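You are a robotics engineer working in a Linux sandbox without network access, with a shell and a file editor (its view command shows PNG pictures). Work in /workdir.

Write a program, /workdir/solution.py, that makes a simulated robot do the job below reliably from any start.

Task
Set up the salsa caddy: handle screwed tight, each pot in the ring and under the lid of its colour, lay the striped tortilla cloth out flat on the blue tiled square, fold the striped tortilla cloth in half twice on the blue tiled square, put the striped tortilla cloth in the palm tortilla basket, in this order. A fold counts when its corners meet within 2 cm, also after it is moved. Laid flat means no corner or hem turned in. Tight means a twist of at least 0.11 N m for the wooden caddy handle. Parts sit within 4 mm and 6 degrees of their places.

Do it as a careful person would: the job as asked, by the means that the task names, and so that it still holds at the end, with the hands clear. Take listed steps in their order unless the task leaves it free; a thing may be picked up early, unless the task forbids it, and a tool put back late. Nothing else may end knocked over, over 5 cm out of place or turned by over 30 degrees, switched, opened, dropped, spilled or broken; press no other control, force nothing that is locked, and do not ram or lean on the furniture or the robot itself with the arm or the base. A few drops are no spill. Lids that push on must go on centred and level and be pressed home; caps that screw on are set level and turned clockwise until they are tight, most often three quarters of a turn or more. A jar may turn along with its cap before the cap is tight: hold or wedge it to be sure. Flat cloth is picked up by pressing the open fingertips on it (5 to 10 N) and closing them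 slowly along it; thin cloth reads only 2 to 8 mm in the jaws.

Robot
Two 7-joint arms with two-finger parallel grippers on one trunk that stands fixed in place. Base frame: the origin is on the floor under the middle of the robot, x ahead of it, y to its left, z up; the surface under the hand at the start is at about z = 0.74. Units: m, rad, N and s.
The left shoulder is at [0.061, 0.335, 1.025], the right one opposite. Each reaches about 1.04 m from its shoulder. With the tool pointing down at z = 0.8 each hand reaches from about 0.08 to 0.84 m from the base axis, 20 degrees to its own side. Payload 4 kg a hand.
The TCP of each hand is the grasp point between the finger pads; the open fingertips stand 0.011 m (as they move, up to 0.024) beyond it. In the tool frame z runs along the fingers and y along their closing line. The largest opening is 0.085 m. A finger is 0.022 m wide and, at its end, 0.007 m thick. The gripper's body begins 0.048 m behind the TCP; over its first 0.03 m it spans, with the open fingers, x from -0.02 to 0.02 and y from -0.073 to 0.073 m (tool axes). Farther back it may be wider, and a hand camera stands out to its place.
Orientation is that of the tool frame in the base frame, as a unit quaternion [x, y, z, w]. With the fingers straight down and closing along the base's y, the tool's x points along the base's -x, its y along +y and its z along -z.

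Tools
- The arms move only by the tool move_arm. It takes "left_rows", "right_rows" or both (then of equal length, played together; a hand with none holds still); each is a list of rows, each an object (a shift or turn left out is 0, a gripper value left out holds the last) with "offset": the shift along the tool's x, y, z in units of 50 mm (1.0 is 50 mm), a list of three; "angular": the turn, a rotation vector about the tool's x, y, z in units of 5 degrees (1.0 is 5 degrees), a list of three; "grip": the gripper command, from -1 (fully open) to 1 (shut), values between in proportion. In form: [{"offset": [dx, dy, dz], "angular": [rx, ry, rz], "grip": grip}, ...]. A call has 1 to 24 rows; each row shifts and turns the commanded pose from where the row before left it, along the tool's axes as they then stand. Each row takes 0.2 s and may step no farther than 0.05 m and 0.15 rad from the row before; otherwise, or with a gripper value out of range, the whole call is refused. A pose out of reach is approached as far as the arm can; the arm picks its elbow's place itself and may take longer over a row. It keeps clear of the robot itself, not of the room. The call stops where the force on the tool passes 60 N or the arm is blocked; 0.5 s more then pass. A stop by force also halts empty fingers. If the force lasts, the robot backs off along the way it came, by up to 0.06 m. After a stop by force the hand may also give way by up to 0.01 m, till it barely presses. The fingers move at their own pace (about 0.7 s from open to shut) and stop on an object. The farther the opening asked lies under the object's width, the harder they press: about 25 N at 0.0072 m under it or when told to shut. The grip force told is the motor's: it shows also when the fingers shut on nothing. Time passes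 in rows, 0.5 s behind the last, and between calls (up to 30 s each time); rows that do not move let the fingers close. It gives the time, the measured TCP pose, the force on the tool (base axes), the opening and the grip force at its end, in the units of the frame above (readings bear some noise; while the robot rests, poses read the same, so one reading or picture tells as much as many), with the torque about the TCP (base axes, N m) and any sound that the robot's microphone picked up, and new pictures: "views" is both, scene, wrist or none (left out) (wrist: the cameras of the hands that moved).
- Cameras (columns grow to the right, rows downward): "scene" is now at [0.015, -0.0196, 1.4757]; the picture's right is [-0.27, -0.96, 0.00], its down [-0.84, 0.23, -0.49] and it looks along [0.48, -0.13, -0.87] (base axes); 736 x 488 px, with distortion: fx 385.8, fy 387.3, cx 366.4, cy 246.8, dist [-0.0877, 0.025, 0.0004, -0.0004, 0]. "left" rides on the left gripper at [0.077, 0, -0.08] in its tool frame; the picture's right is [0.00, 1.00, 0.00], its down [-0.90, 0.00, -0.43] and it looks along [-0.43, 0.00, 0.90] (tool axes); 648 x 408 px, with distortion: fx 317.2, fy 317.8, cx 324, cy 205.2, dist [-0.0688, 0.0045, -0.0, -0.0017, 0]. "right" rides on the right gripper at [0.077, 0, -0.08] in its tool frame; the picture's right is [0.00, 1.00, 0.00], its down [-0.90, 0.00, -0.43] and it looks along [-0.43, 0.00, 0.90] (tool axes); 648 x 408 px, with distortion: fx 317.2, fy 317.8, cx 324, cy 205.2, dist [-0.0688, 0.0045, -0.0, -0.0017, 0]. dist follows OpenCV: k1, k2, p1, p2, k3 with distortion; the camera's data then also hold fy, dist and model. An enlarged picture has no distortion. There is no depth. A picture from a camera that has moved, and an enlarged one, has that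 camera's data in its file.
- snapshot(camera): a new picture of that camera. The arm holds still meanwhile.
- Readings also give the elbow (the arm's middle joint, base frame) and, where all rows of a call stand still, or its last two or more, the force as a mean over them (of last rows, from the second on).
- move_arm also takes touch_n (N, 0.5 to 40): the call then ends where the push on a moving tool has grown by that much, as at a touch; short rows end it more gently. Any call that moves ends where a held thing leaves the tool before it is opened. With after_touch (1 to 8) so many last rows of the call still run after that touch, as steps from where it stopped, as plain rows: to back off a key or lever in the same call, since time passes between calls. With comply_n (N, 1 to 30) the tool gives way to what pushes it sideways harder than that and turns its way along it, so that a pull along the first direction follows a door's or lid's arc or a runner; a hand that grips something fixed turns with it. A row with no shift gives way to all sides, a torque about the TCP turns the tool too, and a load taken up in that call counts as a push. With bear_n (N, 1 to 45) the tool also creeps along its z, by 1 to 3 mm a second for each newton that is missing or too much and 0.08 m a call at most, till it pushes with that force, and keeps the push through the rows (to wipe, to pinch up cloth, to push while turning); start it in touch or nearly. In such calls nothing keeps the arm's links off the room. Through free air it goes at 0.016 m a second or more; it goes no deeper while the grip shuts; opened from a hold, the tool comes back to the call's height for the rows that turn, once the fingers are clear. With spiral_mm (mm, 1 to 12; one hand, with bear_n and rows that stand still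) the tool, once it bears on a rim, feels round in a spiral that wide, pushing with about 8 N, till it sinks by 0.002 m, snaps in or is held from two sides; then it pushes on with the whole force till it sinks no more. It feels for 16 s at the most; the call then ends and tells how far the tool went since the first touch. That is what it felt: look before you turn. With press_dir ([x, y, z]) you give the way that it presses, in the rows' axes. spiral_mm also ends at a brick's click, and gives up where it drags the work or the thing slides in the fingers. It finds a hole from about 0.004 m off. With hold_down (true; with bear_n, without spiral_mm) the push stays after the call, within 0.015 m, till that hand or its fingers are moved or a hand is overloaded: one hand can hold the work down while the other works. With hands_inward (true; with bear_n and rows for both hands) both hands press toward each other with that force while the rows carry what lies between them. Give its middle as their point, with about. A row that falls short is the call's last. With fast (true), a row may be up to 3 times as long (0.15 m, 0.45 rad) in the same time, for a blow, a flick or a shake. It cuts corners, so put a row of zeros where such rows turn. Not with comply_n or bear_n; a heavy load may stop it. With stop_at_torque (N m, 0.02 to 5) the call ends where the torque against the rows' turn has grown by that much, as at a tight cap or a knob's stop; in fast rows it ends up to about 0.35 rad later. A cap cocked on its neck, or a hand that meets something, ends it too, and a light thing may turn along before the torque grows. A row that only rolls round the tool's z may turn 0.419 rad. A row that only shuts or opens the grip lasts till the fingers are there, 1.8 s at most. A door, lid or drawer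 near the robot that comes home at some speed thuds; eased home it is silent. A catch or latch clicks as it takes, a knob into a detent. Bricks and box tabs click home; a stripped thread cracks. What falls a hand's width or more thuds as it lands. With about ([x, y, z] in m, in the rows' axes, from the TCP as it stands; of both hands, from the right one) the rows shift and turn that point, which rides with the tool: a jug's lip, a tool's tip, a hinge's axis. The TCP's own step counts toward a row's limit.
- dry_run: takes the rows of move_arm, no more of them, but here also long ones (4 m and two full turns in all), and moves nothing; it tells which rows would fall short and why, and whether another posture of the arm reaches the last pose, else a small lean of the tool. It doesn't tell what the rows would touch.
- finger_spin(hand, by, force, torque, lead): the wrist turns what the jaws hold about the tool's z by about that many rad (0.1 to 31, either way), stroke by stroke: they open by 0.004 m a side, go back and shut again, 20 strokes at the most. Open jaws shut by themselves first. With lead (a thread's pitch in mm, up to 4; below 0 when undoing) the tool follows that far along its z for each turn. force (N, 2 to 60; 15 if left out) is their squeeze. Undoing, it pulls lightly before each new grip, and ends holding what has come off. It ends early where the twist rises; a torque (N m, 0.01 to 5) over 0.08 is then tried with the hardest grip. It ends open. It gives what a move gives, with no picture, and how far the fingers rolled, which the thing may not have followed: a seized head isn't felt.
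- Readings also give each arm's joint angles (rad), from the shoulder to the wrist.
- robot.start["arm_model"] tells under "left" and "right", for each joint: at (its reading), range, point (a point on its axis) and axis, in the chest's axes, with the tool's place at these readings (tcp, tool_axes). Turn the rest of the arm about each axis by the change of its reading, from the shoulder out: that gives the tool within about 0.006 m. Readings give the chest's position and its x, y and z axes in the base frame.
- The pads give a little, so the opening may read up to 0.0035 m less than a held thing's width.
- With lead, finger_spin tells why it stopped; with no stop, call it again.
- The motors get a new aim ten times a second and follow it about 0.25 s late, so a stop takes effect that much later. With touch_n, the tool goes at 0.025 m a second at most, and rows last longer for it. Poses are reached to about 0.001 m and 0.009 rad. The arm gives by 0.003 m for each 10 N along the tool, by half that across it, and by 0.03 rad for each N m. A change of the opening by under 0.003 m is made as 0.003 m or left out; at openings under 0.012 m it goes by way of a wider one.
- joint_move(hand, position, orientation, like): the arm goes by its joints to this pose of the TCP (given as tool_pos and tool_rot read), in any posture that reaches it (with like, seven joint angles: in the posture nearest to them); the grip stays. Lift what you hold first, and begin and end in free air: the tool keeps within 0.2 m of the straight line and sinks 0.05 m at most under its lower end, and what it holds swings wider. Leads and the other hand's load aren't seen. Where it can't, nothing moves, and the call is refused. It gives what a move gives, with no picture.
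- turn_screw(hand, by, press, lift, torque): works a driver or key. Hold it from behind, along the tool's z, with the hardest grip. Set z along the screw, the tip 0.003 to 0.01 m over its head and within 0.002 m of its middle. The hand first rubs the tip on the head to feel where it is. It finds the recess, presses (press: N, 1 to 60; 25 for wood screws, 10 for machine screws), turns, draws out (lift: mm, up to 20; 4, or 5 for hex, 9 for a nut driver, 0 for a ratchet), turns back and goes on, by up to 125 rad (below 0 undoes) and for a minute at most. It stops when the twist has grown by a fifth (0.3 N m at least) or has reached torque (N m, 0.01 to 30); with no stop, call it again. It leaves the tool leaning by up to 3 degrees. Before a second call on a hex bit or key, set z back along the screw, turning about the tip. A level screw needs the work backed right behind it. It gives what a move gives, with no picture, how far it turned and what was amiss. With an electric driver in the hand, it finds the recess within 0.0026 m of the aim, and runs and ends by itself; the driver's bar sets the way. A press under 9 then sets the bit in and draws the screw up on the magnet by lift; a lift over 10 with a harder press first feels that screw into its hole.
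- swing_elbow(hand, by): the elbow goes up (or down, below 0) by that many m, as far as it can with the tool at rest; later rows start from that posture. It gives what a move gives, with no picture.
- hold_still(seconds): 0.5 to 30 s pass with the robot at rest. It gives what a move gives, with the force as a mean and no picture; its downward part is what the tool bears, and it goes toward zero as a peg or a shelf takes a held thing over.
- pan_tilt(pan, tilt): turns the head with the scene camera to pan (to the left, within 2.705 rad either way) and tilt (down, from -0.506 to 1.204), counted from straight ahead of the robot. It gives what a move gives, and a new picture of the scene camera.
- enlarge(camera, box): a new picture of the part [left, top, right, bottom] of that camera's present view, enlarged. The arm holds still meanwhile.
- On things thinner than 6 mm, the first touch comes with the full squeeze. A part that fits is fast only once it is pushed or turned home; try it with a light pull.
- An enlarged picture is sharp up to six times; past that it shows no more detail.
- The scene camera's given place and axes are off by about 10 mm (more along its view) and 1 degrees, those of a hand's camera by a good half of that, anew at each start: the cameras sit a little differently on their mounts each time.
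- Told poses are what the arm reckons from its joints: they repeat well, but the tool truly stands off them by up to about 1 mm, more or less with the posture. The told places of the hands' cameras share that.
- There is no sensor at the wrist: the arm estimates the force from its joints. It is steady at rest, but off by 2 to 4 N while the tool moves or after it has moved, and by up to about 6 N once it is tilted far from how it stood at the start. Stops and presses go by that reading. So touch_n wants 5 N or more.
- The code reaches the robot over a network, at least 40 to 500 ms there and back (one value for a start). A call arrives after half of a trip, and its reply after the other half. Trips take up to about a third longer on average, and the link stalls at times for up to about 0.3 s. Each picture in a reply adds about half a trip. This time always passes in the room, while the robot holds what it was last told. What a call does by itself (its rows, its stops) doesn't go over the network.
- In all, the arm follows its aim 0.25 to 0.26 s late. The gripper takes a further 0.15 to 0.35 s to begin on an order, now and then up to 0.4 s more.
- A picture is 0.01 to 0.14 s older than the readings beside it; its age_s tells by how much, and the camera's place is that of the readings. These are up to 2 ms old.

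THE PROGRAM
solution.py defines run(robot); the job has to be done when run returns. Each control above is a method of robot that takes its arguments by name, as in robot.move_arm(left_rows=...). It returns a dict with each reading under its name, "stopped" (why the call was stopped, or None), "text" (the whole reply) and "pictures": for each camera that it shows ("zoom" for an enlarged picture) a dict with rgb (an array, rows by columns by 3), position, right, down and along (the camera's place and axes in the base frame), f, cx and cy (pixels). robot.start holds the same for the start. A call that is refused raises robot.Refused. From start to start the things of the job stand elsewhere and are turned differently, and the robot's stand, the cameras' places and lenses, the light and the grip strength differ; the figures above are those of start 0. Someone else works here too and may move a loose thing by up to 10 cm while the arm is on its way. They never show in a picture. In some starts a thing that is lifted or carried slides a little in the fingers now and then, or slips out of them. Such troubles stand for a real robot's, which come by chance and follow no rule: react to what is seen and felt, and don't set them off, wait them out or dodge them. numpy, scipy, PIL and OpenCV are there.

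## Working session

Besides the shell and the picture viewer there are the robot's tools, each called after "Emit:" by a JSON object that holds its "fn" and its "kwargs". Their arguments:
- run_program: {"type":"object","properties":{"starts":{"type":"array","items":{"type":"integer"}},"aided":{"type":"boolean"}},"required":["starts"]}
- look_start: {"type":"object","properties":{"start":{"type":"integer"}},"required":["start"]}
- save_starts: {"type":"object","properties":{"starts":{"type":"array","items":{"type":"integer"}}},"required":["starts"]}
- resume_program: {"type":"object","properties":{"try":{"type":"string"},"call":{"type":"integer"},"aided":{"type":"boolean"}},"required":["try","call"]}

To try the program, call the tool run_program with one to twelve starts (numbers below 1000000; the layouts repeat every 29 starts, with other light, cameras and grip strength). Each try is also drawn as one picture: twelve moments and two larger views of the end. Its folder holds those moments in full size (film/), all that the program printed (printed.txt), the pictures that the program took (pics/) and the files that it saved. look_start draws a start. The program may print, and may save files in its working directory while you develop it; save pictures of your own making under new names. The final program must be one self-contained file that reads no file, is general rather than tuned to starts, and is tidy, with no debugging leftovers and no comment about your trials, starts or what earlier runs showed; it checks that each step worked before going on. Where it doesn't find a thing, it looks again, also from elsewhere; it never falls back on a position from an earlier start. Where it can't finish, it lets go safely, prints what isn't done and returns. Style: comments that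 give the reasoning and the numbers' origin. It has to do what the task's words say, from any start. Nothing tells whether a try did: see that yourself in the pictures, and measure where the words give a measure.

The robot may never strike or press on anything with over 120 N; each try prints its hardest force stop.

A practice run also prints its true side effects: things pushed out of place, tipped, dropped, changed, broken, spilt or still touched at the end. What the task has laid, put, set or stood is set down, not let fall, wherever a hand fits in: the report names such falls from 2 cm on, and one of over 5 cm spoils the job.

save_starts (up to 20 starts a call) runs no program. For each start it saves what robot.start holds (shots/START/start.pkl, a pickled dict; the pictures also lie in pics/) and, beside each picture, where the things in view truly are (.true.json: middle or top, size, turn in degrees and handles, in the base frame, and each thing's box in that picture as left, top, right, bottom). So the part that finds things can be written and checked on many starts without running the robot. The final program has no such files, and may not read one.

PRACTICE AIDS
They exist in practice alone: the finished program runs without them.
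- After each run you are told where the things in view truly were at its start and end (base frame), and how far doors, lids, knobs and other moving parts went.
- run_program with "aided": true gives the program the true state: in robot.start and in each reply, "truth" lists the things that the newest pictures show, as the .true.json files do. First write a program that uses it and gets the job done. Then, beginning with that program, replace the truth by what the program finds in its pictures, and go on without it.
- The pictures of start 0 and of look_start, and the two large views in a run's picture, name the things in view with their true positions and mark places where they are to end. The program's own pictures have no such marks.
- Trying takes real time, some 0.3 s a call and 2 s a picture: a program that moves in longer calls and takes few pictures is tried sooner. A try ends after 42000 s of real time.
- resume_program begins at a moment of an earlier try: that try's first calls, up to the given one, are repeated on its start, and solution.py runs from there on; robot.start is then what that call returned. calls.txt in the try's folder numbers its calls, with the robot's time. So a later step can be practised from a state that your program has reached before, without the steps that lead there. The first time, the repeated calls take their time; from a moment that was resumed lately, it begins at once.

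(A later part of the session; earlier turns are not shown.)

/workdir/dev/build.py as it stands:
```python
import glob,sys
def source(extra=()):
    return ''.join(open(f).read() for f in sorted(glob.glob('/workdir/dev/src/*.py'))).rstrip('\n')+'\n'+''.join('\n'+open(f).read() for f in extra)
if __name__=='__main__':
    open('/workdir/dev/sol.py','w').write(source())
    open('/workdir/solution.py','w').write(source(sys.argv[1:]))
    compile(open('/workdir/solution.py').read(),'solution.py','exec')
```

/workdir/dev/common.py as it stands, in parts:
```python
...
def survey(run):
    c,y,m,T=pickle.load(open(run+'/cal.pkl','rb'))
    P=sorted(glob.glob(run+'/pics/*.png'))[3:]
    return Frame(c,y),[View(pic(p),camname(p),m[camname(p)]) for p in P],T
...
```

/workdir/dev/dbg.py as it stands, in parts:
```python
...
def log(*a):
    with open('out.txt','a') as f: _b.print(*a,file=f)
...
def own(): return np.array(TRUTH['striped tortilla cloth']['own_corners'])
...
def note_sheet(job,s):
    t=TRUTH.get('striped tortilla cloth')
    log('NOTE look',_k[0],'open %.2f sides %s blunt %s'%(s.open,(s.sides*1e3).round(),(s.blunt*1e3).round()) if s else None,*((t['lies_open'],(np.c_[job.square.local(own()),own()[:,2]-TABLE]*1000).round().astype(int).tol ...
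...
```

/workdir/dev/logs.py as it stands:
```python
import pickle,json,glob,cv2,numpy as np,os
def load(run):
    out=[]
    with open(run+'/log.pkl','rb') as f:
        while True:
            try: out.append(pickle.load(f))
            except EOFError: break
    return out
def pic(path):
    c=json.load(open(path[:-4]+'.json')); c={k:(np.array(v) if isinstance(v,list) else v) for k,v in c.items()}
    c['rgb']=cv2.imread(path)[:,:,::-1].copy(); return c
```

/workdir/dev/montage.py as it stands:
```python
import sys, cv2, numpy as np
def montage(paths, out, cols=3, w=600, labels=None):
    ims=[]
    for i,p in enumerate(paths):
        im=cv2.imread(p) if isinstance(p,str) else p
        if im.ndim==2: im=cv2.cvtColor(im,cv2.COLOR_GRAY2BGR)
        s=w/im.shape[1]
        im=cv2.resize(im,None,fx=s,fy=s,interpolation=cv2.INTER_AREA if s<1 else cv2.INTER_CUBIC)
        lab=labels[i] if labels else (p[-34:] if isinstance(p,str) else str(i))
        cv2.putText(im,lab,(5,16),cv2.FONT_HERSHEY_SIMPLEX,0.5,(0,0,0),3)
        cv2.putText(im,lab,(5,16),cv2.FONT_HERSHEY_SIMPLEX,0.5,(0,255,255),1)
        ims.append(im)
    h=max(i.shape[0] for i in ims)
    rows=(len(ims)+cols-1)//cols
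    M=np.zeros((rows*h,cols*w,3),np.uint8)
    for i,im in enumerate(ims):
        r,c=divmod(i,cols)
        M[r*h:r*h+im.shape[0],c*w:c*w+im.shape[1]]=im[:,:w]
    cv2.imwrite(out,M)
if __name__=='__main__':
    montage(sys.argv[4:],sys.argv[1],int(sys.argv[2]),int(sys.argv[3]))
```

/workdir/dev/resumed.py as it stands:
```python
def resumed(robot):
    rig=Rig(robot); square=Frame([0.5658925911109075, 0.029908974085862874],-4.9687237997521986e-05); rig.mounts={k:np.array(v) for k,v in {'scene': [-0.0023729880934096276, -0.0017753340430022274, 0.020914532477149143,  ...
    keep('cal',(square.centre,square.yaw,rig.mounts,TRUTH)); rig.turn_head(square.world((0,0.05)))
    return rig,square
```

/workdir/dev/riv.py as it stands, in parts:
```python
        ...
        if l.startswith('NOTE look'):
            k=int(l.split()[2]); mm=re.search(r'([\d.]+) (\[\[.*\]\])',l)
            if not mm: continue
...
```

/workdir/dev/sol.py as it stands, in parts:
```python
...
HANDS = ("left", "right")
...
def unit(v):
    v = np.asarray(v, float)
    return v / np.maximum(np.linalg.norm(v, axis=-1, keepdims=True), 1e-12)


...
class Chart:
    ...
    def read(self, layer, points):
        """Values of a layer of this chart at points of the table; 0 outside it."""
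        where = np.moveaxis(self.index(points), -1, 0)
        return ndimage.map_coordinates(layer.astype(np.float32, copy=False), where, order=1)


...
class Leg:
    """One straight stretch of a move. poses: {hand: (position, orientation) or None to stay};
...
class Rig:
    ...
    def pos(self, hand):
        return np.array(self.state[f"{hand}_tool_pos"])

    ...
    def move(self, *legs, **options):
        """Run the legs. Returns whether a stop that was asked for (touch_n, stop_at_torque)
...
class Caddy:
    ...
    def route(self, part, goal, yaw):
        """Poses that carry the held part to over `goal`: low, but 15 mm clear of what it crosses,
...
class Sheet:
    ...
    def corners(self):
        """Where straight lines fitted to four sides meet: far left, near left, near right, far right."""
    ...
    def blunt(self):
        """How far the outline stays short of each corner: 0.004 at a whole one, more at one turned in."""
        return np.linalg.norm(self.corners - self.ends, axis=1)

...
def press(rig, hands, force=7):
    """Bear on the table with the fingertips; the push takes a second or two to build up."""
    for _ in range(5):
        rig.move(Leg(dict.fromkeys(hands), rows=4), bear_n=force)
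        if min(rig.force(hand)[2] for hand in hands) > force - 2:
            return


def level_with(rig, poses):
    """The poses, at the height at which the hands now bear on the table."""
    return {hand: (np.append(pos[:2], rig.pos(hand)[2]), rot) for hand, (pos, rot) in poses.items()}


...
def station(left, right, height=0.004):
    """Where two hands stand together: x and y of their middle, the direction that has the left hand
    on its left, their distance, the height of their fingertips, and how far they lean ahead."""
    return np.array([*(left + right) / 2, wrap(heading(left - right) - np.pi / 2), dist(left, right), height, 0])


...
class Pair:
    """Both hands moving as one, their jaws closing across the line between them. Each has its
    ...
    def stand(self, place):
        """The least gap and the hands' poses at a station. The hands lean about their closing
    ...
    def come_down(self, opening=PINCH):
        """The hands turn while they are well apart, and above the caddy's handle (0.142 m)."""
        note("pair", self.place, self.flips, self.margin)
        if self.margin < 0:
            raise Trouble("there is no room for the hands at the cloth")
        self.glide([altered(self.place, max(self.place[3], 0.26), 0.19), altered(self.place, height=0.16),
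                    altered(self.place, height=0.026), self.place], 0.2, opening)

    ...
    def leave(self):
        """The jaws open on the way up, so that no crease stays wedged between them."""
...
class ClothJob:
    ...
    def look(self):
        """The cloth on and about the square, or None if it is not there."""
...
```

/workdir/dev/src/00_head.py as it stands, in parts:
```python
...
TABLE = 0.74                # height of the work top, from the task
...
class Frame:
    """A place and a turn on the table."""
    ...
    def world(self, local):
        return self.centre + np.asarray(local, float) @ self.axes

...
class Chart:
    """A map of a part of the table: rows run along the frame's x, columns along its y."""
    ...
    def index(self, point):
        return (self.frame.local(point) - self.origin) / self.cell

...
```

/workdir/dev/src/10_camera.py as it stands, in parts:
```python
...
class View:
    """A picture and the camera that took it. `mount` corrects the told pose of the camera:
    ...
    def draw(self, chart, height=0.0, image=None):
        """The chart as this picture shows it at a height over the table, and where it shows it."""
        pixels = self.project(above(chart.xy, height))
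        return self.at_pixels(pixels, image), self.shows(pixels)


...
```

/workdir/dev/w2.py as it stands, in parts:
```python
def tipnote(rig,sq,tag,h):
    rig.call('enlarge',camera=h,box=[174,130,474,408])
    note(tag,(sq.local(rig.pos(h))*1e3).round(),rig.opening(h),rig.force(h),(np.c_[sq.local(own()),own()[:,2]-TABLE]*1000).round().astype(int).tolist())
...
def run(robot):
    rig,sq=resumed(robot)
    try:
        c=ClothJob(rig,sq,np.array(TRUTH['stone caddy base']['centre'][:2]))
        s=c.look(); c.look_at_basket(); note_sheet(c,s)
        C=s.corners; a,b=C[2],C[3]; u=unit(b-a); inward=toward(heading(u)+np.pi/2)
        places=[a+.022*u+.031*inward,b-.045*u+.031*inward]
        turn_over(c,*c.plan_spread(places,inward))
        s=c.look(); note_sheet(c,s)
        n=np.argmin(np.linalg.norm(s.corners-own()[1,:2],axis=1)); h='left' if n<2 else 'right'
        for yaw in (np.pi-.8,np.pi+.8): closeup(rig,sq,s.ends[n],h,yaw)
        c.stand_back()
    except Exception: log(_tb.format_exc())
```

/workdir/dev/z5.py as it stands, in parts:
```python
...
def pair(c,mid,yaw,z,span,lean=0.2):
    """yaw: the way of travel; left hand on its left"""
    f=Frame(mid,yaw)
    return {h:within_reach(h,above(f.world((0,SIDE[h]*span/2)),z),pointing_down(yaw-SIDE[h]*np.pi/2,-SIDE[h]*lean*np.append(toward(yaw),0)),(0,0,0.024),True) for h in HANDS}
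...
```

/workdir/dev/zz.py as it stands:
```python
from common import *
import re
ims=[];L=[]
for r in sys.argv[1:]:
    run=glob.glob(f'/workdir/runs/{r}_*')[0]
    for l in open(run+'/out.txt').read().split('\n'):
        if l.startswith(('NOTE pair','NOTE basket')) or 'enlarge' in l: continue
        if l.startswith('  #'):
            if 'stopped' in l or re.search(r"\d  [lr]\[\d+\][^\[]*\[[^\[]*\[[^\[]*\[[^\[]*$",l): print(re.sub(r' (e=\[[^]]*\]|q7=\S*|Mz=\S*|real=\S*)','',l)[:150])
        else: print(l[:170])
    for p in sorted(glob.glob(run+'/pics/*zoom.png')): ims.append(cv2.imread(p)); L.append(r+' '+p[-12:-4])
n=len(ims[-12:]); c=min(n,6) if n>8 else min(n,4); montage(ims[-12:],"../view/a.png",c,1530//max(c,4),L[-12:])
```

View /workdir/view/a.png

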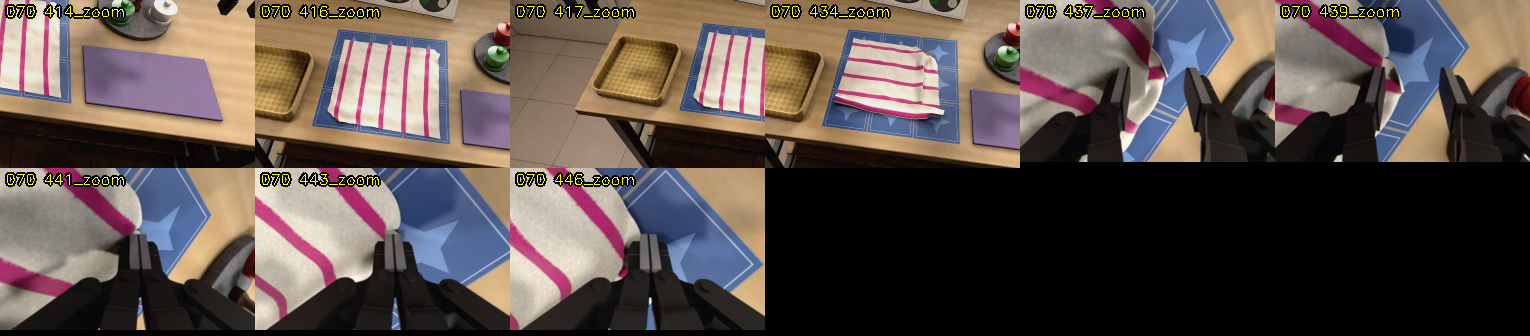

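```bash
cd /workdir/dev && python3 - <<'EOF'
from common import *
import re
ims=[];L=[]
for run in sorted(glob.glob(f'/workdir/runs/066_*')):
    c,y,m,T=pickle.load(open(run+'/cal.pkl','rb')); sq=Frame(c,y)
    for l in open(run+'/out.txt'):
        if l.startswith('NOTE look 1 '): C=np.array(eval(re.search(r'\[\[.*\]\]',l).group(0)))
    num=lambda p:int(p.split('/')[-1].split('_')[0])
    first=min(num(p) for p in glob.glob(run+'/pics/*_left.png') if num(p)>100)
    z=max((p for p in glob.glob(run+'/pics/*_zoom.png') if num(p)<first),key=num)
    v=View(pic(z),'scene',m['scene']); Q=np.c_[sq.world(C[:,:2]/1e3),C[:,2]/1e3+TABLE]
    ch=Chart(sq,(.06,.38),(.18,.5),.00125); im=np.ascontiguousarray(np.clip(v.draw(ch,.005)[0]*170,0,255).astype(np.uint8)[:256,:256,::-1][::-1,::-1])
    for i,q in enumerate(Q):
        r=q-v.pos; q=v.pos+r*(TABLE+.005-v.pos[2])/r[2]; px=tuple(255-int(round(a)) for a in ch.index(q)[::-1]); cv2.circle(im,px,2,(0,160,0),1); cv2.putText(im,'ABCD'[i],px,0,.45,(0,160,0),1)
    ims.append(im); L.append(run[-8:]+' x%.2f y%.2f'%tuple(c))
montage(ims,'../view/a.png',6,256,L)
EOF
sed -n 1,150p src/00_head.py | grep -nE "^(def|class|    def|[A-Z_]+ =)" | cut -c1-150; grep -nE "^(def|class|    def)" src/10_camera.py
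```

```text
14:TABLE = 0.74                # height of the work top, from the task
15:UP = np.array([0.0, 0.0, 1.0])
16:HANDS = ("left", "right")
17:SIDE = {"left": 1, "right": -1}
20:class Trouble(Exception):
24:class Slipped(Trouble):
28:class FellShort(Trouble):
34:def unit(v):
39:def dist(a, b):
44:def heading(v):
48:def toward(angle):
52:def wrap(angle, period=2 * np.pi):
56:def above(xy, height):
62:def turned(rotvec):
66:def rotvec_of(matrix):
70:def swing(a, b):
76:class Frame:
79:    def __init__(self, centre, yaw=0.0):
83:    def world(self, local):
86:    def local(self, point):
90:class Chart:
93:    def __init__(self, frame, x_range, y_range, cell):
99:    def point(self, row_col):
102:    def index(self, point):
105:    def read(self, layer, points):
111:def disc(radius):
115:def opened(mask, radius):
119:def closed(mask, radius):
123:def grown(mask, radius):
127:def main_blob(mask, weight=None):
136:def outline(mask):
142:def bounding_box(points, near_yaw=0.0):
9:def balanced(rgb):
18:class View:
22:    def __init__(self, picture, camera, mount=np.zeros(6)):
32:    def rgb(self):
36:    def free(self):
45:    def project(self, points):
56:    def at_pixels(self, pixels, image=None):
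62:    def shows(self, pixels):
65:    def draw(self, chart, height=0.0, image=None):
78:def find_square(view):
93:def star_pixels(view, square):
120:def calibrate(views, square):
128:    def unpack(x):
131:    def misfit(x):
```

View /workdir/view/a.png

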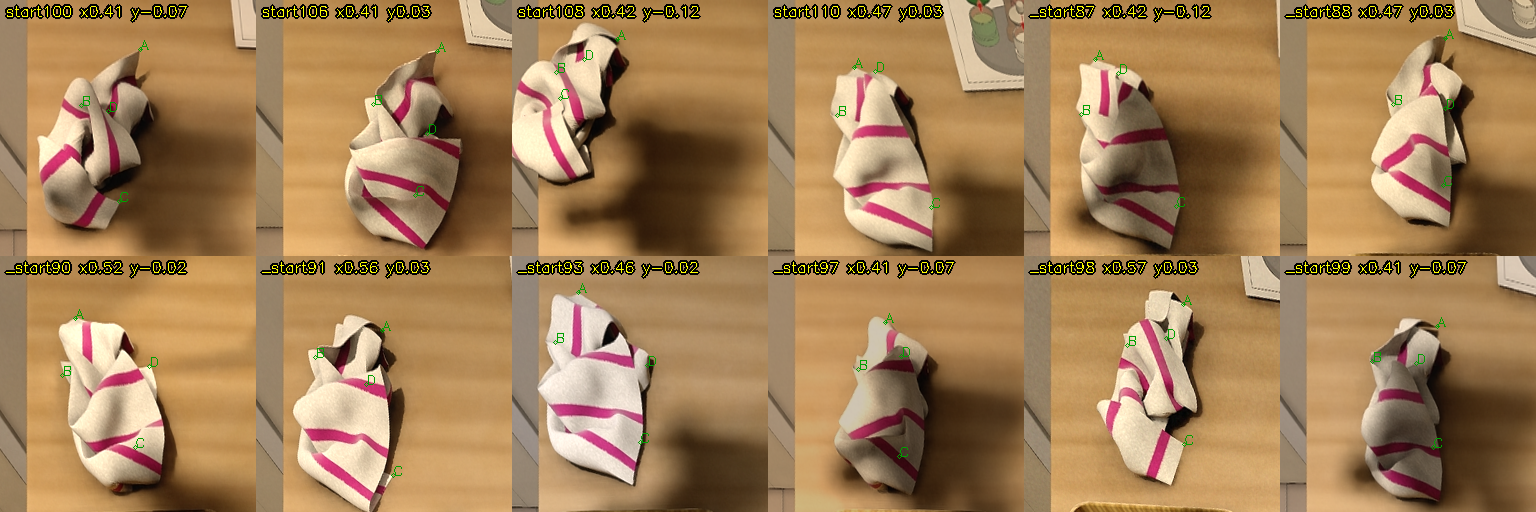

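```bash
cd /workdir/dev && python3 - <<'EOF'
s=open('w2.py').read()
s=s[:s.index("        C=s.corners; a,b")]+'''        for which,other,light,hard,k in OPS:
            n,m=(np.argmin(np.linalg.norm(s.corners-own()[i,:2],axis=1)) for i in (which,other)); corner,d=s.corners[n],s.blunt[n]
            if d<.007: continue
            e=unit(s.corners[m]-corner); nin=unit(s.corners[(2*n-m)%4]-corner)
            P=corner+k*d*(e+nin); Q=[corner+(.2+x)*e+.014*nin for x in np.linspace(0,2.8*d+.025,4)]
            routes=[[station(*[P,q][::o]) for q in Q] for o in (1,-1)]
            pair,route,(h,o)=max(((Pair(rig,c.blocks,r),r,hs) for r,hs in zip(routes,(HANDS,HANDS[::-1])) if abs(r[0][2])<1.9),key=lambda p:p[0].margin)
            pair.come_down(.005); press(rig,HANDS,light); press(rig,[o],hard); tipnote(rig,sq,'down',h)
            for r in route[1:]:
                rig.move(Leg(level_with(rig,{o:pair.stand(r)[1][o]}),.03),bear_n=hard); tipnote(rig,sq,'pull',h); pair.place=r
            pair.leave(); s=c.look(); note_sheet(c,s)
    except Exception: log(_tb.format_exc())
OPS=[(1,0,8,30,1.1)]
'''
open('w5.py','w').write(s)
EOF
python3 build.py dbg.py resumed.py w5.py
```

```text
(no output)
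```

Emit:
{"fn": "resume_program", "kwargs": {"try": "066_start98", "call": 368, "aided": true}}

```text
start 98: the program ran to its end; ended at 895 s after 23 calls; force stops 0; side effects: none; picture: runs/071_start98/film.png
truly, at the start (base frame, m): stone caddy base middle [0.689, -0.319, 0.756], turned -80.0 degrees; red salsa pot middle [0.468, -0.051, 0.761], turned -46.0 degrees; red pot lid middle [0.52, -0.365, 0.763], turned -87.0 degrees; green salsa pot middle [0.515, -0.289, 0.769], turned -90.0 degrees; green pot lid middle [0.435, -0.367, 0.763], turned -90.0 degrees; white cream pot middle [0.442, -0.469, 0.769], turned -15.0 degrees; white pot lid middle [0.43, -0.187, 0.763], turned -113.0 degrees; wooden caddy handle middle [0.505, -0.445, 0.81], turned -90.0 degrees; striped tortilla cloth middle [0.776, 0.362, 0.756], its own corners [[0.89, 0.332, 0.741], [0.832, 0.399, 0.746], [0.713, 0.331, 0.741], [0.824, 0.343, 0.762]], 19% lying open; blue tiled square top [0.565, 0.03, 0.74], turned 90.0 degrees; tortilla basket top [0.5, 0.353, 0.745], turned -93.0 degrees; purple prep board middle [0.475, -0.325, 0.744], turned -90.0 degrees; palm tortilla basket middle [0.5, 0.353, 0.76], turned -93.0 degrees
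truly, at the end (base frame, m): stone caddy base middle [0.689, -0.319, 0.756], turned -80.0 degrees; red salsa pot middle [0.752, -0.308, 0.779], turned -78.0 degrees; red pot lid middle [0.753, -0.308, 0.809], turned -75.0 degrees; green salsa pot middle [0.649, -0.269, 0.779], turned -92.0 degrees; green pot lid middle [0.651, -0.27, 0.809], turned -80.0 degrees; white cream pot middle [0.667, -0.379, 0.779], turned -1.0 degrees; white pot lid middle [0.668, -0.379, 0.809], turned -139.0 degrees; wooden caddy handle middle [0.689, -0.319, 0.82], turned -73.0 degrees; striped tortilla cloth middle [0.525, -0.021, 0.743], its own corners [[0.418, -0.174, 0.741], [0.397, 0.056, 0.741], [0.63, 0.158, 0.741], [0.679, -0.116, 0.741]], 90% lying open; blue tiled square top [0.565, 0.03, 0.74], turned 90.0 degrees; tortilla basket top [0.5, 0.353, 0.745], turned -93.0 degrees; palm tortilla basket middle [0.5, 0.353, 0.76], turned -93.0 degrees; purple prep board middle [0.475, -0.325, 0.744], turned -90.0 degrees
```

```bash
cd /workdir/dev; python3 zz.py 071; grep "bear_n': 30" ../runs/071*/out.txt | cut -c1-150
```

```text
NOTE board [(array([-0.092, -0.353]), array([0.078, 0.147]))] -0.0135
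NOTE look 1 open 0.95 sides [280. 289. 290. 290.] blunt [ 2. 18.  1. 10.] 0.96 [[-164, -151, 1], [-129, 114, 1], [132, 145, 1], [113, -135, 1]]
NOTE down [-133.  121.] 0.0048 [-1.82 -1.92  7.5 ] [[-164, -151, 1], [-128, 113, 0], [132, 145, 1], [113, -135, 1]]
NOTE pull [-132.  118.] 0.0044 [-0.4 -5.8  6.3] [[-156, -162, 1], [-128, 110, 0], [128, 145, 1], [113, -135, 1]]
NOTE pull [-133.  118.] 0.0048 [-0.6 -6.6  4.4] [[-146, -200, 1], [-132, 74, 0], [98, 138, 1], [116, -137, 1]]
NOTE pull [-134.  120.] 0.0048 [-1.3 -4.9  4.6] [[-149, -204, 1], [-164, 33, 1], [69, 131, 1], [116, -142, 1]]
NOTE look 2 open 0.90 sides [269. 269. 294. 292.] blunt [ 2. 18. 23. 16.] 0.9 [[-148, -204, 1], [-169, 26, 1], [64, 128, 1], [113, -146, 1]]

  #10 move_arm t=877.5 real=31 {'bear_n': 30} r[4] p=[0.4224, -0.0272, 0.7654] F=[-6.4, -4.2, 29.6] Mz=0.1 o=0.0056 g=0.5 q7=-2.203 e=[0.2719, -0.133,
  #11 move_arm t=879.0 real=39 {'bear_n': 30} r[4] p=[0.4225, -0.0272, 0.7653] F=[-6.4, -4.3, 29.9] Mz=0.1 o=0.0056 g=1.4 q7=-2.203 e=[0.2719, -0.133,
  #13 move_arm t=880.9 real=49 {'bear_n': 30} r[5] p=[0.4226, -0.0407, 0.7656] F=[0.0, 13.6, 28.6] Mz=0.04 o=0.0056 g=0.1 q7=-2.159 e=[0.273, -0.1438,
  #15 move_arm t=883.2 real=61 {'bear_n': 30} r[7] p=[0.4196, -0.0789, 0.7654] F=[0.9, 13.5, 29.6] Mz=0.17 o=0.0056 g=0.0 q7=-2.108 e=[0.2759, -0.16, 
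  #17 move_arm t=885.2 real=68 {'bear_n': 30} r[5] p=[0.4162, -0.1079, 0.7654] F=[1.4, 8.9, 28.4] Mz=-0.01 o=0.0053 g=0.2 q7=-2.065 e=[0.2782, -0.175,
```

View /workdir/view/a.png

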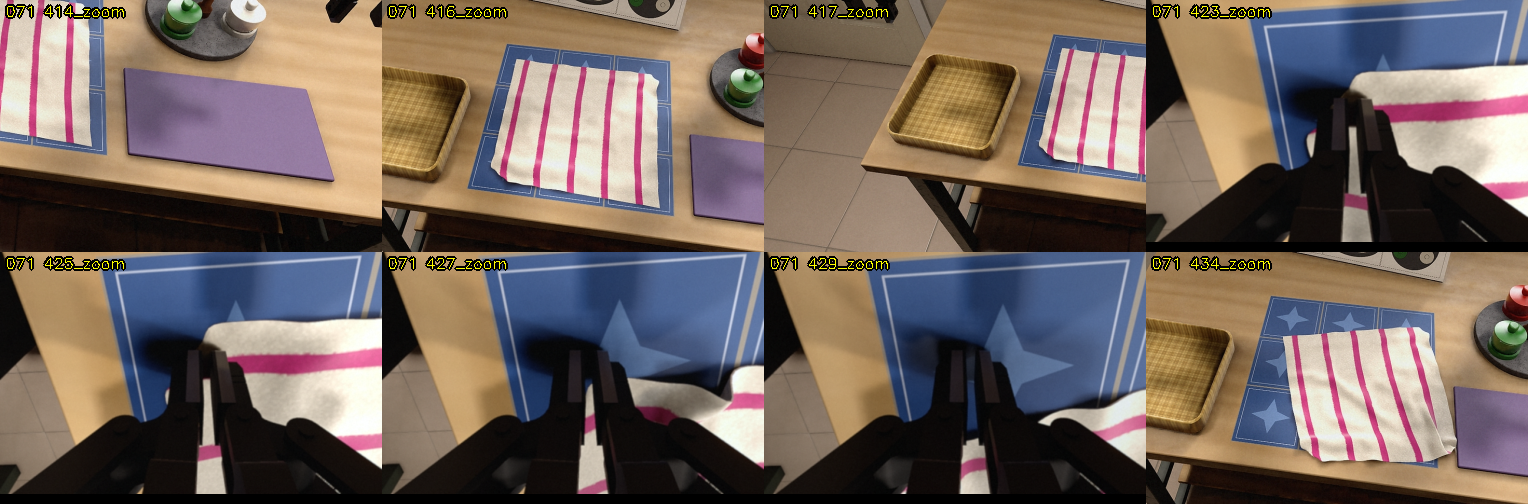

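```bash
cd /workdir/dev && wc -l src/*.py && cat src/50_sheet.py src/55_grip.py
```

```text
  150 src/00_head.py
  148 src/10_camera.py
  194 src/20_motion.py
  235 src/30_parts.py
  305 src/40_caddy.py
  214 src/50_sheet.py
  156 src/55_grip.py
  353 src/60_cloth.py
   53 src/90_main.py
 1808 total
# ---------------------------------------------------------------- seeing the cloth

CLOTH = 0.295               # side of the cloth, measured as it lies flat
BASKET = 0.21               # outer side of the basket, whose corners are rounded by 0.03
BASKET_HEIGHT = 0.04


def fabric(rgb):
    """Masks of what has the cloth's colours, and of its magenta stripes alone. Ratios of the
    colours are used, since shadows leave them much as they are."""
    red, green, blue = np.log(np.moveaxis(cv2.GaussianBlur(rgb, (0, 0), 0.8), -1, 0) + 0.02)
    warmth, pink = red - blue, (red + blue) / 2 - green     # warmth: tiles under -0.2, cloth 0.15, wood 0.58
    striped = (pink > 0.08) & (warmth > 0.12) & (blue > green - 0.05) & (blue - green > 0.6 * pink - 0.15)
    return striped | ((warmth > -0.06) & (warmth < 0.35) & (np.abs(pink) < 0.1)), striped & (pink > 0.35)


def fabric_on_weave(rgb):
    """The same in the basket, which tints the cloth; its weave has only a third as much blue as red."""
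    stripes = fabric(rgb)[1]
    return grown(stripes, 1) | (rgb[..., 2] > 0.5 * rgb[..., 0] + 0.02), stripes


def ramp(value, bad, good):
    """A mark that goes from 0 at `bad` to 1 at `good`."""
    return np.clip((value - bad) / (good - bad), 0, 1)


class Block:
    """Something that stands on the table: a box with rounded corners, or a cylinder.
    Of a hollow one only the wall is in the way."""

    def __init__(self, frame, width, radius, height, hollow=False):
        self.frame, self.radius, self.height, self.hollow = frame, radius, height, hollow
        self.straight = width / 2 - radius

    def outside(self, points):
        """How far points lie outside its outline; below 0 within."""
        past = np.abs(self.frame.local(points)) - self.straight
        return np.linalg.norm(np.maximum(past, 0), axis=-1) + np.minimum(past.max(axis=-1), 0) - self.radius

    def clearance(self, balls):
        """The least gap to any of the balls (x, y, z, radius)."""
        beside = np.abs(self.outside(balls)) if self.hollow else np.maximum(self.outside(balls), 0)
        return np.min(np.hypot(beside, np.maximum(balls[:, 2] - TABLE - self.height, 0)) - balls[:, 3])

    def silhouette(self, view, chart, height):
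        """1 where it covers a chart that is drawn at that height."""
        rim = self.frame.world(np.sign(OUTWARD) * self.straight + OUTWARD * self.radius)
        rays = np.concatenate([above(rim, 0.005), above(rim, self.height)]) - view.pos
        points = view.pos + rays * (TABLE + height - view.pos[2]) / rays[:, 2:]
        hull = cv2.convexHull(np.int32(chart.index(points)[:, ::-1] * 16))
        return cv2.fillConvexPoly(np.zeros(chart.xy.shape[:2], np.float32), hull, 1, shift=4)


def basket_at(frame):
    return Block(frame, BASKET, 0.03, BASKET_HEIGHT, hollow=True)


def find_basket(view, near):
    """The basket within 0.13 m of `near`: its opening, as a step up in yellow, is matched at every turn."""
    chart, small = (Chart(Frame(near), (-half, half), (-half, half), 0.002) for half in (0.289, 0.159))
    red, green, blue = np.log(np.moveaxis(cv2.GaussianBlur(view.draw(chart, BASKET_HEIGHT)[0], (0, 0), 1), -1, 0) + 0.01)
    yellow = np.clip(2 * green - red - blue, 0.12, 0.45)        # wood 0.1 to 0.25, the weave 0.3 and more
    found = []
    for yaw in np.radians(np.arange(-44, 46, 2)):
        basket = basket_at(Frame(near, yaw))
        # The outer walls count for neither side, since they take on the colour of what they face.
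        within, around = (area * (1 - cv2.GaussianBlur(area, (0, 0), 4)) for area in
                          (np.float32(basket.outside(small.xy) < -0.004), 1 - basket.silhouette(view, small, BASKET_HEIGHT)))
        _, best, _, place = cv2.minMaxLoc(cv2.matchTemplate(yellow, within / within.sum() - around / around.sum(), cv2.TM_CCORR))
        found.append((best, Frame(chart.point(place[::-1]) - small.origin, yaw)))
    contrast, frame = max(found, key=lambda entry: entry[0])
    note("basket", contrast, frame.centre, frame.yaw)
    return basket_at(frame) if contrast > 0.08 else None


def find_board(view, square):
    """The purple prep board right of the square, in a list that is empty if it is not seen."""
    chart = Chart(square, (-0.22, 0.1), (-0.5, -0.1), 0.002)
    rgb, seen = view.draw(chart, BOARD)
    red, green, blue = np.moveaxis(cv2.GaussianBlur(rgb, (0, 0), 1), -1, 0)
    purple = main_blob(opened(seen & (np.minimum(red, blue) > 1.07 * green), 6))
    return [Block(*bounding_box(chart.xy[purple]), 0, BOARD)] if purple.any() else []


def find_stripes(view, chart, height):
    """Points of the largest cluster of the cloth's stripes. Nothing else in the room is magenta,
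    whereas the floor beyond the table's edge has much the cloth's hue."""
    rgb, seen = view.draw(chart, height)
    stripes = opened(fabric(rgb)[1] & seen, 1)
    points = chart.xy[stripes & main_blob(grown(stripes, round(0.04 / chart.cell)), stripes)]
    return points if len(points) * chart.cell ** 2 > 3e-4 else None


class Tip:
    """A corner of the cloth's outline, with the directions of the two edges that leave it."""

    def __init__(self, sheet, index):
        self.index, self.point = index, sheet.along(index)
        self.edges = unit([sheet.along(index + 45 * way) - sheet.along(index + 6 * way) for way in (1, -1)])
        self.inward = unit(self.edges.sum(axis=0))
        self.angle = np.arccos(np.clip(self.edges[0] @ self.edges[1], -1, 1))
        # A true corner of the cloth is square, and has one stripe, which runs along one of its edges.
        # That stripe is 11 mm wide, and begins 18 mm from one hem and 30 mm from the opposite one.
        steps = np.arange(0.006, 0.056, 0.002)
        patch = self.point + steps[:, None, None] * self.edges[0] + steps[:, None] * self.edges[1]
        stripes = sheet.chart.read(sheet.stripes, patch)
        band = (steps > 0.013) & (steps < 0.047)
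        match = max(ndimage.maximum_filter1d(side[band], 5, axis=0).mean(axis=1).max() - 4 * side[~band].mean()
                    for side in (stripes, stripes.T))
        self.true = ramp(match, 0.4, 0.9) * ramp(abs(self.angle - np.pi / 2), 0.65, 0.25)


class Sheet:
    """The cloth as one view shows it on a chart. What the `hidden` blocks cover is left out,
    since the caddy's stone and its white pot have the cloth's hue."""

    def __init__(self, view, chart, hidden=(), height=0.003, masks=fabric):
        self.chart = chart
        rgb, seen = view.draw(chart, height)
        for block in hidden:
            seen &= block.silhouette(view, chart, height) == 0
        mask, stripes = masks(rgb)
        mask = main_blob(opened(closed(mask & seen, 1), round(0.004 / chart.cell)), stripes)
        self.mask = ndimage.binary_fill_holes(mask)
        self.stripes = stripes & self.mask
        if self.stripes.sum() * chart.cell ** 2 < 2e-4:
            raise Trouble("the cloth was not seen")
        self.open = self.mask.sum() * (chart.cell / CLOTH) ** 2     # the share of it that lies open
        self.centre = chart.xy[self.mask].mean(axis=0)
        self.depth = ndimage.distance_transform_edt(self.mask) * chart.cell
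        edge = ndimage.gaussian_filter1d(chart.point(outline(self.mask)), 1.5, axis=0, mode="wrap")
        length = np.concatenate([[0], np.cumsum(np.linalg.norm(np.diff(edge, axis=0), axis=1))])
        self.edge = np.stack([np.interp(np.arange(0, length[-1], 0.001), length, values) for values in edge.T], axis=1)

    def along(self, millimetres):
        """Points of the outline, which runs anticlockwise."""
        return self.edge[millimetres % len(self.edge)]

    def tips(self):
        ahead, behind = (np.roll(self.edge, shift, axis=0) - self.edge for shift in (-25, 25))
        angle = np.angle((behind @ [1, 1j]) / (ahead @ [1, 1j])) % (2 * np.pi)
        sharpest = (angle == ndimage.minimum_filter1d(angle, 45, mode="wrap")) & (angle < 2.65)
        return [Tip(self, index) for index in np.flatnonzero(sharpest)]

    def hem(self):
        """How much each point of the outline looks like a hem: stripes run along a hem or square
        to it, while a chance fold cuts them at any angle. Angles times four make the two alike."""
        down, across = np.gradient(cv2.GaussianBlur(np.float32(self.stripes), (0, 0), 1.5))
        slope = (down + 1j * across) * np.exp(1j * self.chart.frame.yaw) * (self.depth > 0.006)
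        grain, weight = (ndimage.gaussian_filter(layer, 0.015 / self.chart.cell)
                         for layer in (slope ** 4, np.abs(slope) ** 4))
        grain /= weight + 1e-7
        tangent = unit(np.roll(self.edge, -12, axis=0) - np.roll(self.edge, 12, axis=0)) @ [1, 1j]
        rows, cols = np.round(self.chart.index(self.edge)).astype(int).T
        return np.real(grain[rows, cols] / tangent ** 4)

    def corners(self):
        """Where straight lines fitted to four sides meet: far left, near left, near right, far right."""
        frame, size = bounding_box(self.edge, self.chart.frame.yaw)
        local = frame.local(self.edge)
        side = np.argmin(np.hstack([size / 2 - local, size / 2 + local]), axis=1)
        lines = []
        for number in range(4):
            dx, dy, x, y = cv2.fitLine(np.float32(self.edge[side == number] * 1000), cv2.DIST_L1, 0, 0.01, 0.001)[:, 0]
            lines.append(np.cross([x / 1000, y / 1000, 1], [dx, dy, 0]))
        meets = np.cross(lines, np.roll(lines, -1, axis=0))
        return meets[:, :2] / (meets[:, 2:] + 1e-9)

    @property
    def sides(self):
        """Lengths of the left, near, right and far side."""
        return np.linalg.norm(self.corners - np.roll(self.corners, -1, axis=0), axis=1)

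    def ends(self):
        """The points of the outline that lie nearest to the corners."""
        return self.edge[np.linalg.norm(self.corners[:, None] - self.edge, axis=-1).argmin(axis=1)]

    @property
    def blunt(self):
        """How far the outline stays short of each corner: 0.004 at a whole one, more at one turned in."""
        return np.linalg.norm(self.corners - self.ends, axis=1)

    def pinch_place(self, near, along):
        """The place nearest to `near` at which jaws that close across `along` stand well within the
        outline. A hem that gets into the jaws is squeezed into a lasting curl."""
        cells = self.chart.xy[self.mask & (np.linalg.norm(self.chart.xy - near, axis=-1) < 0.075)]
        margins = Frame((0, 0), heading(along)).world([(x, y) for x in (-0.011, 0.011) for y in (-0.03, 0.03)]
                                                      + [(-0.021, 0), (0.021, 0)])
        outside = (1 - self.chart.read(self.mask, cells[:, None] + margins)).sum(axis=1)
        return cells[np.argmin(np.linalg.norm(cells - near, axis=1) + 0.02 * outside)]

    def handholds(self):
        """Pairs of places to hang the cloth up by, each with a mark and the direction in which the
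        rest of the cloth lies. Best is a whole hem with its two corners. Hung by part of a hem, the
        cloth comes down with the next hem in the open, and two corners are neighbours two times in three."""
        for first, second in itertools.permutations(self.tips, 2):
            length = (second.index - first.index) % len(self.edge)
            chord = dist(first.point, second.point)
            if not 0.115 < chord < 1.1 * CLOTH:
                continue
            hem = ramp(np.roll(self.hem, -first.index)[12:length - 12].mean(), 0.0, 0.75)
            hem *= ramp(chord * 1000 / length, 0.8, 0.94)
            mark = hem * min(chord / CLOTH, 1) + 0.25 * (first.true + second.true)
            along = second.point - first.point
            if mark > 0.3:
                places = [self.pinch_place(tip.point, along) for tip in (first, second)]
                yield mark, places, toward(heading(along) + np.pi / 2) if hem > 0.3 else unit(self.centre - np.mean(places, axis=0))


# ---------------------------------------------------------------- holding the cloth

PINCH = 0.04                # opening from which flat cloth buckles up surely, in a ridge 2 cm high
HELD = 0.0009               # shut jaws read 0, or 0.0015 and more with cloth in them
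# A hand as balls (x, y, z, radius) in its tool frame, measured in pictures: fingers and their
# links, the camera and its bracket, the box opposite to that, the body and the wrist.
HAND_SHAPE = np.array([(0, 0.02, 0.008, 0.014), (0, -0.02, 0.008, 0.014), (0, 0.035, -0.025, 0.018),
                       (0, -0.035, -0.025, 0.018), (0, 0.045, -0.06, 0.025), (0, -0.045, -0.06, 0.025),
                       (0.08, 0, -0.088, 0.024), (0.06, 0, -0.125, 0.025), (-0.042, 0, -0.085, 0.026),
                       (0, 0, -0.1, 0.045), (0, 0, -0.16, 0.05), (0, 0, -0.23, 0.06), (0, 0, -0.31, 0.07)])


def hand_balls(pose):
    return np.column_stack([pose[0] + HAND_SHAPE[:, :3] @ pose[1].T, HAND_SHAPE[:, 3]])


def tips_at(hand, xy, height, yaw, lean=(0, 0, 0)):
    """The pose that has the fingertips at this place; on the table, level with each other if it can be."""
    arguments = hand, above(xy, height), pointing_down(yaw, lean), (0, 0, fingertips(PINCH / 2))
    pose = within_reach(*arguments, level_jaws=height < 0.03 and abs(arguments[2][2, 1]) < 0.01)
    return pose if pose[1][2, 2] < -np.cos(0.62) else within_reach(*arguments)


def room(hand, pose, blocks):
    """The hand's gap to the blocks. A lean that lifts a fingertip off the table counts as no room."""
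    gap = min(block.clearance(hand_balls(pose)) for block in blocks)
    return min(gap, 0.2 - abs(pose[1][2, 1])) if (pose[0] + fingertips(0) * pose[1][:, 2])[2] < TABLE + 0.0075 else gap


def press(rig, hands, force=7):
    """Bear on the table with the fingertips; the push takes a second or two to build up."""
    for _ in range(5):
        rig.move(Leg(dict.fromkeys(hands), rows=4), bear_n=force)
        if min(rig.force(hand)[2] for hand in hands) > force - 2:
            return


def level_with(rig, poses):
    """The poses, at the height at which the hands now bear on the table."""
    return {hand: (np.append(pos[:2], rig.pos(hand)[2]), rot) for hand, (pos, rot) in poses.items()}


def pinch(rig, goals, force=7):
    """Press on the cloth and close slowly along it, while the hands slide to their goals.
    Returns whether every hand has got some of it."""
    hands = list(goals)
    press(rig, hands, force)
    goals = level_with(rig, goals)
    for _ in range(3):
        width = max(rig.opening(hand) for hand in hands)
        try:
            rig.move(Leg(goals, opening=(width, 0), rows=width / 0.0041 + 0.1), Leg(dict.fromkeys(hands), rows=2),
                     bear_n=force)
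            break
        except Slipped:     # a heap that gives way between the fingers is reported so too
            pass
    note("pinch", [rig.opening(hand) for hand in hands], [rig.state[hand + "_finger_force"] for hand in hands])
    return min(rig.opening(hand) for hand in hands) > HELD


def check_hold(rig, hands):
    if min(rig.opening(hand) for hand in hands) < HELD:
        raise Slipped("the cloth slipped out of the fingers")


def station(left, right, height=0.004):
    """Where two hands stand together: x and y of their middle, the direction that has the left hand
    on its left, their distance, the height of their fingertips, and how far they lean ahead."""
    return np.array([*(left + right) / 2, wrap(heading(left - right) - np.pi / 2), dist(left, right), height, 0])


def altered(place, span=None, height=None):
    return np.array([*place[:3], place[3] if span is None else span, place[4] if height is None else height, place[5]])


def stations(frame, span, path):
    """The stations of a path that is given as (x in the frame, height) or (x, height, lean)."""
    return [np.array([*frame.world((x, 0)), frame.yaw, span, height, sum(lean)]) for x, height, *lean in path]


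class Pair:
    """Both hands moving as one, their jaws closing across the line between them. Each has its
    camera on the outside or (flipped) on the inside, as suits the stations on its `route` best."""

    def __init__(self, rig, blocks, route):
        self.rig, self.blocks, self.place = rig, blocks, route[0]
        options = []
        for self.flips in itertools.product((0, np.pi), repeat=2):
            gaps, poses = zip(*map(self.stand, route))
            turns = np.unwrap([[wrist_turn(hand, pos, yaw_and_lean(rot)[0]) for hand, (pos, rot) in both.items()]
                               for both in poses], axis=0)
            options.append((min(*gaps, 0.05 * (3.15 - np.abs(turns).max())) - 1e-4 * sum(self.flips), self.flips))
        self.margin, self.flips = max(options)

    def stand(self, place):
        """The least gap and the hands' poses at a station. The hands lean about their closing
        lines, no more than keeps them 0.015 m off each other and off what stands about."""
        frame, leans = Frame(place[:2], place[2]), np.arange(-0.35, 0.36, 0.05)
        yaws = place[2] + np.add(self.flips, (-np.pi / 2, np.pi / 2))
        poses = [[tips_at(hand, frame.world((0, SIDE[hand] * place[3] / 2)), place[4], yaw,
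                          lean * pointing_down(yaw)[:, 1] + place[5] * np.append(frame.axes[1], 0))
                  for lean in leans] for hand, yaw in zip(HANDS, yaws)]
        left, right = (np.array([hand_balls(pose) for pose in side]) for side in poses)
        left, right = left[:, None, :, None], right[None, :, None, :]
        between = (np.linalg.norm(left[..., :3] - right[..., :3], axis=-1) - left[..., 3] - right[..., 3]).min(axis=(2, 3))
        free = np.minimum.outer(*([room(hand, pose, self.blocks) for pose in side] for hand, side in zip(HANDS, poses)))
        gaps, slant = np.minimum(np.minimum(between, free), 0.015), np.add.outer(leans ** 2, leans ** 2)
        best = np.unravel_index(np.argmax(gaps - 0.04 * slant), gaps.shape)
        return gaps[best] - 0.01 * slant[best], {hand: side[number] for hand, side, number in zip(HANDS, poses, best)}

    def glide(self, route, speed=0.13, opening=None, **options):
        legs = []
        for place in route:
            steps = np.linspace(self.place, place, 2 + int(abs(place[2] - self.place[2]) / 0.24))[1:]
            legs += [Leg(self.stand(step)[1], speed if self.place[4] > 0.055 else speed / 2, opening) for step in steps]
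            self.place = place
        return self.rig.move(*legs, **options)

    def come_down(self, opening=PINCH):
        """The hands turn while they are well apart, and above the caddy's handle (0.142 m)."""
        note("pair", self.place, self.flips, self.margin)
        if self.margin < 0:
            raise Trouble("there is no room for the hands at the cloth")
        self.glide([altered(self.place, max(self.place[3], 0.26), 0.19), altered(self.place, height=0.16),
                    altered(self.place, height=0.026), self.place], 0.2, opening)

    def lift(self, height, then):
        self.glide([altered(self.place, height=height), then])
        self.rig.move(Leg(dict.fromkeys(HANDS), rows=3))        # lets the cloth stop swinging
        note("lifted", [self.rig.opening(hand) for hand in HANDS])
        check_hold(self.rig, HANDS)

    def pinch(self, place, force=7):
        self.place = place
        return pinch(self.rig, self.stand(place)[1], force)

    def slide(self, place, force=6, **jaws):
        """Move with the fingertips pressed on: they grip the cloth better than the table does."""
        press(self.rig, HANDS, force)
        self.place = place
        self.rig.move(Leg(level_with(self.rig, self.stand(place)[1]), 0.04, **jaws), bear_n=force)

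    def let_go(self, opening):
        self.rig.move(Leg(dict.fromkeys(HANDS), opening=opening, rows=4))
        self.leave()

    def leave(self):
        """The jaws open on the way up, so that no crease stays wedged between them."""
        for place, opening in ((altered(self.place, height=0.025), None), (altered(self.place, height=0.16), PINCH),
                               (altered(self.place, max(self.place[3], 0.26), 0.2), None)):
            try:
                self.glide([place], 0.2, opening)
            except Slipped:     # open fingers that come off the cloth can be reported so too
                self.glide([place], 0.2, opening)
```

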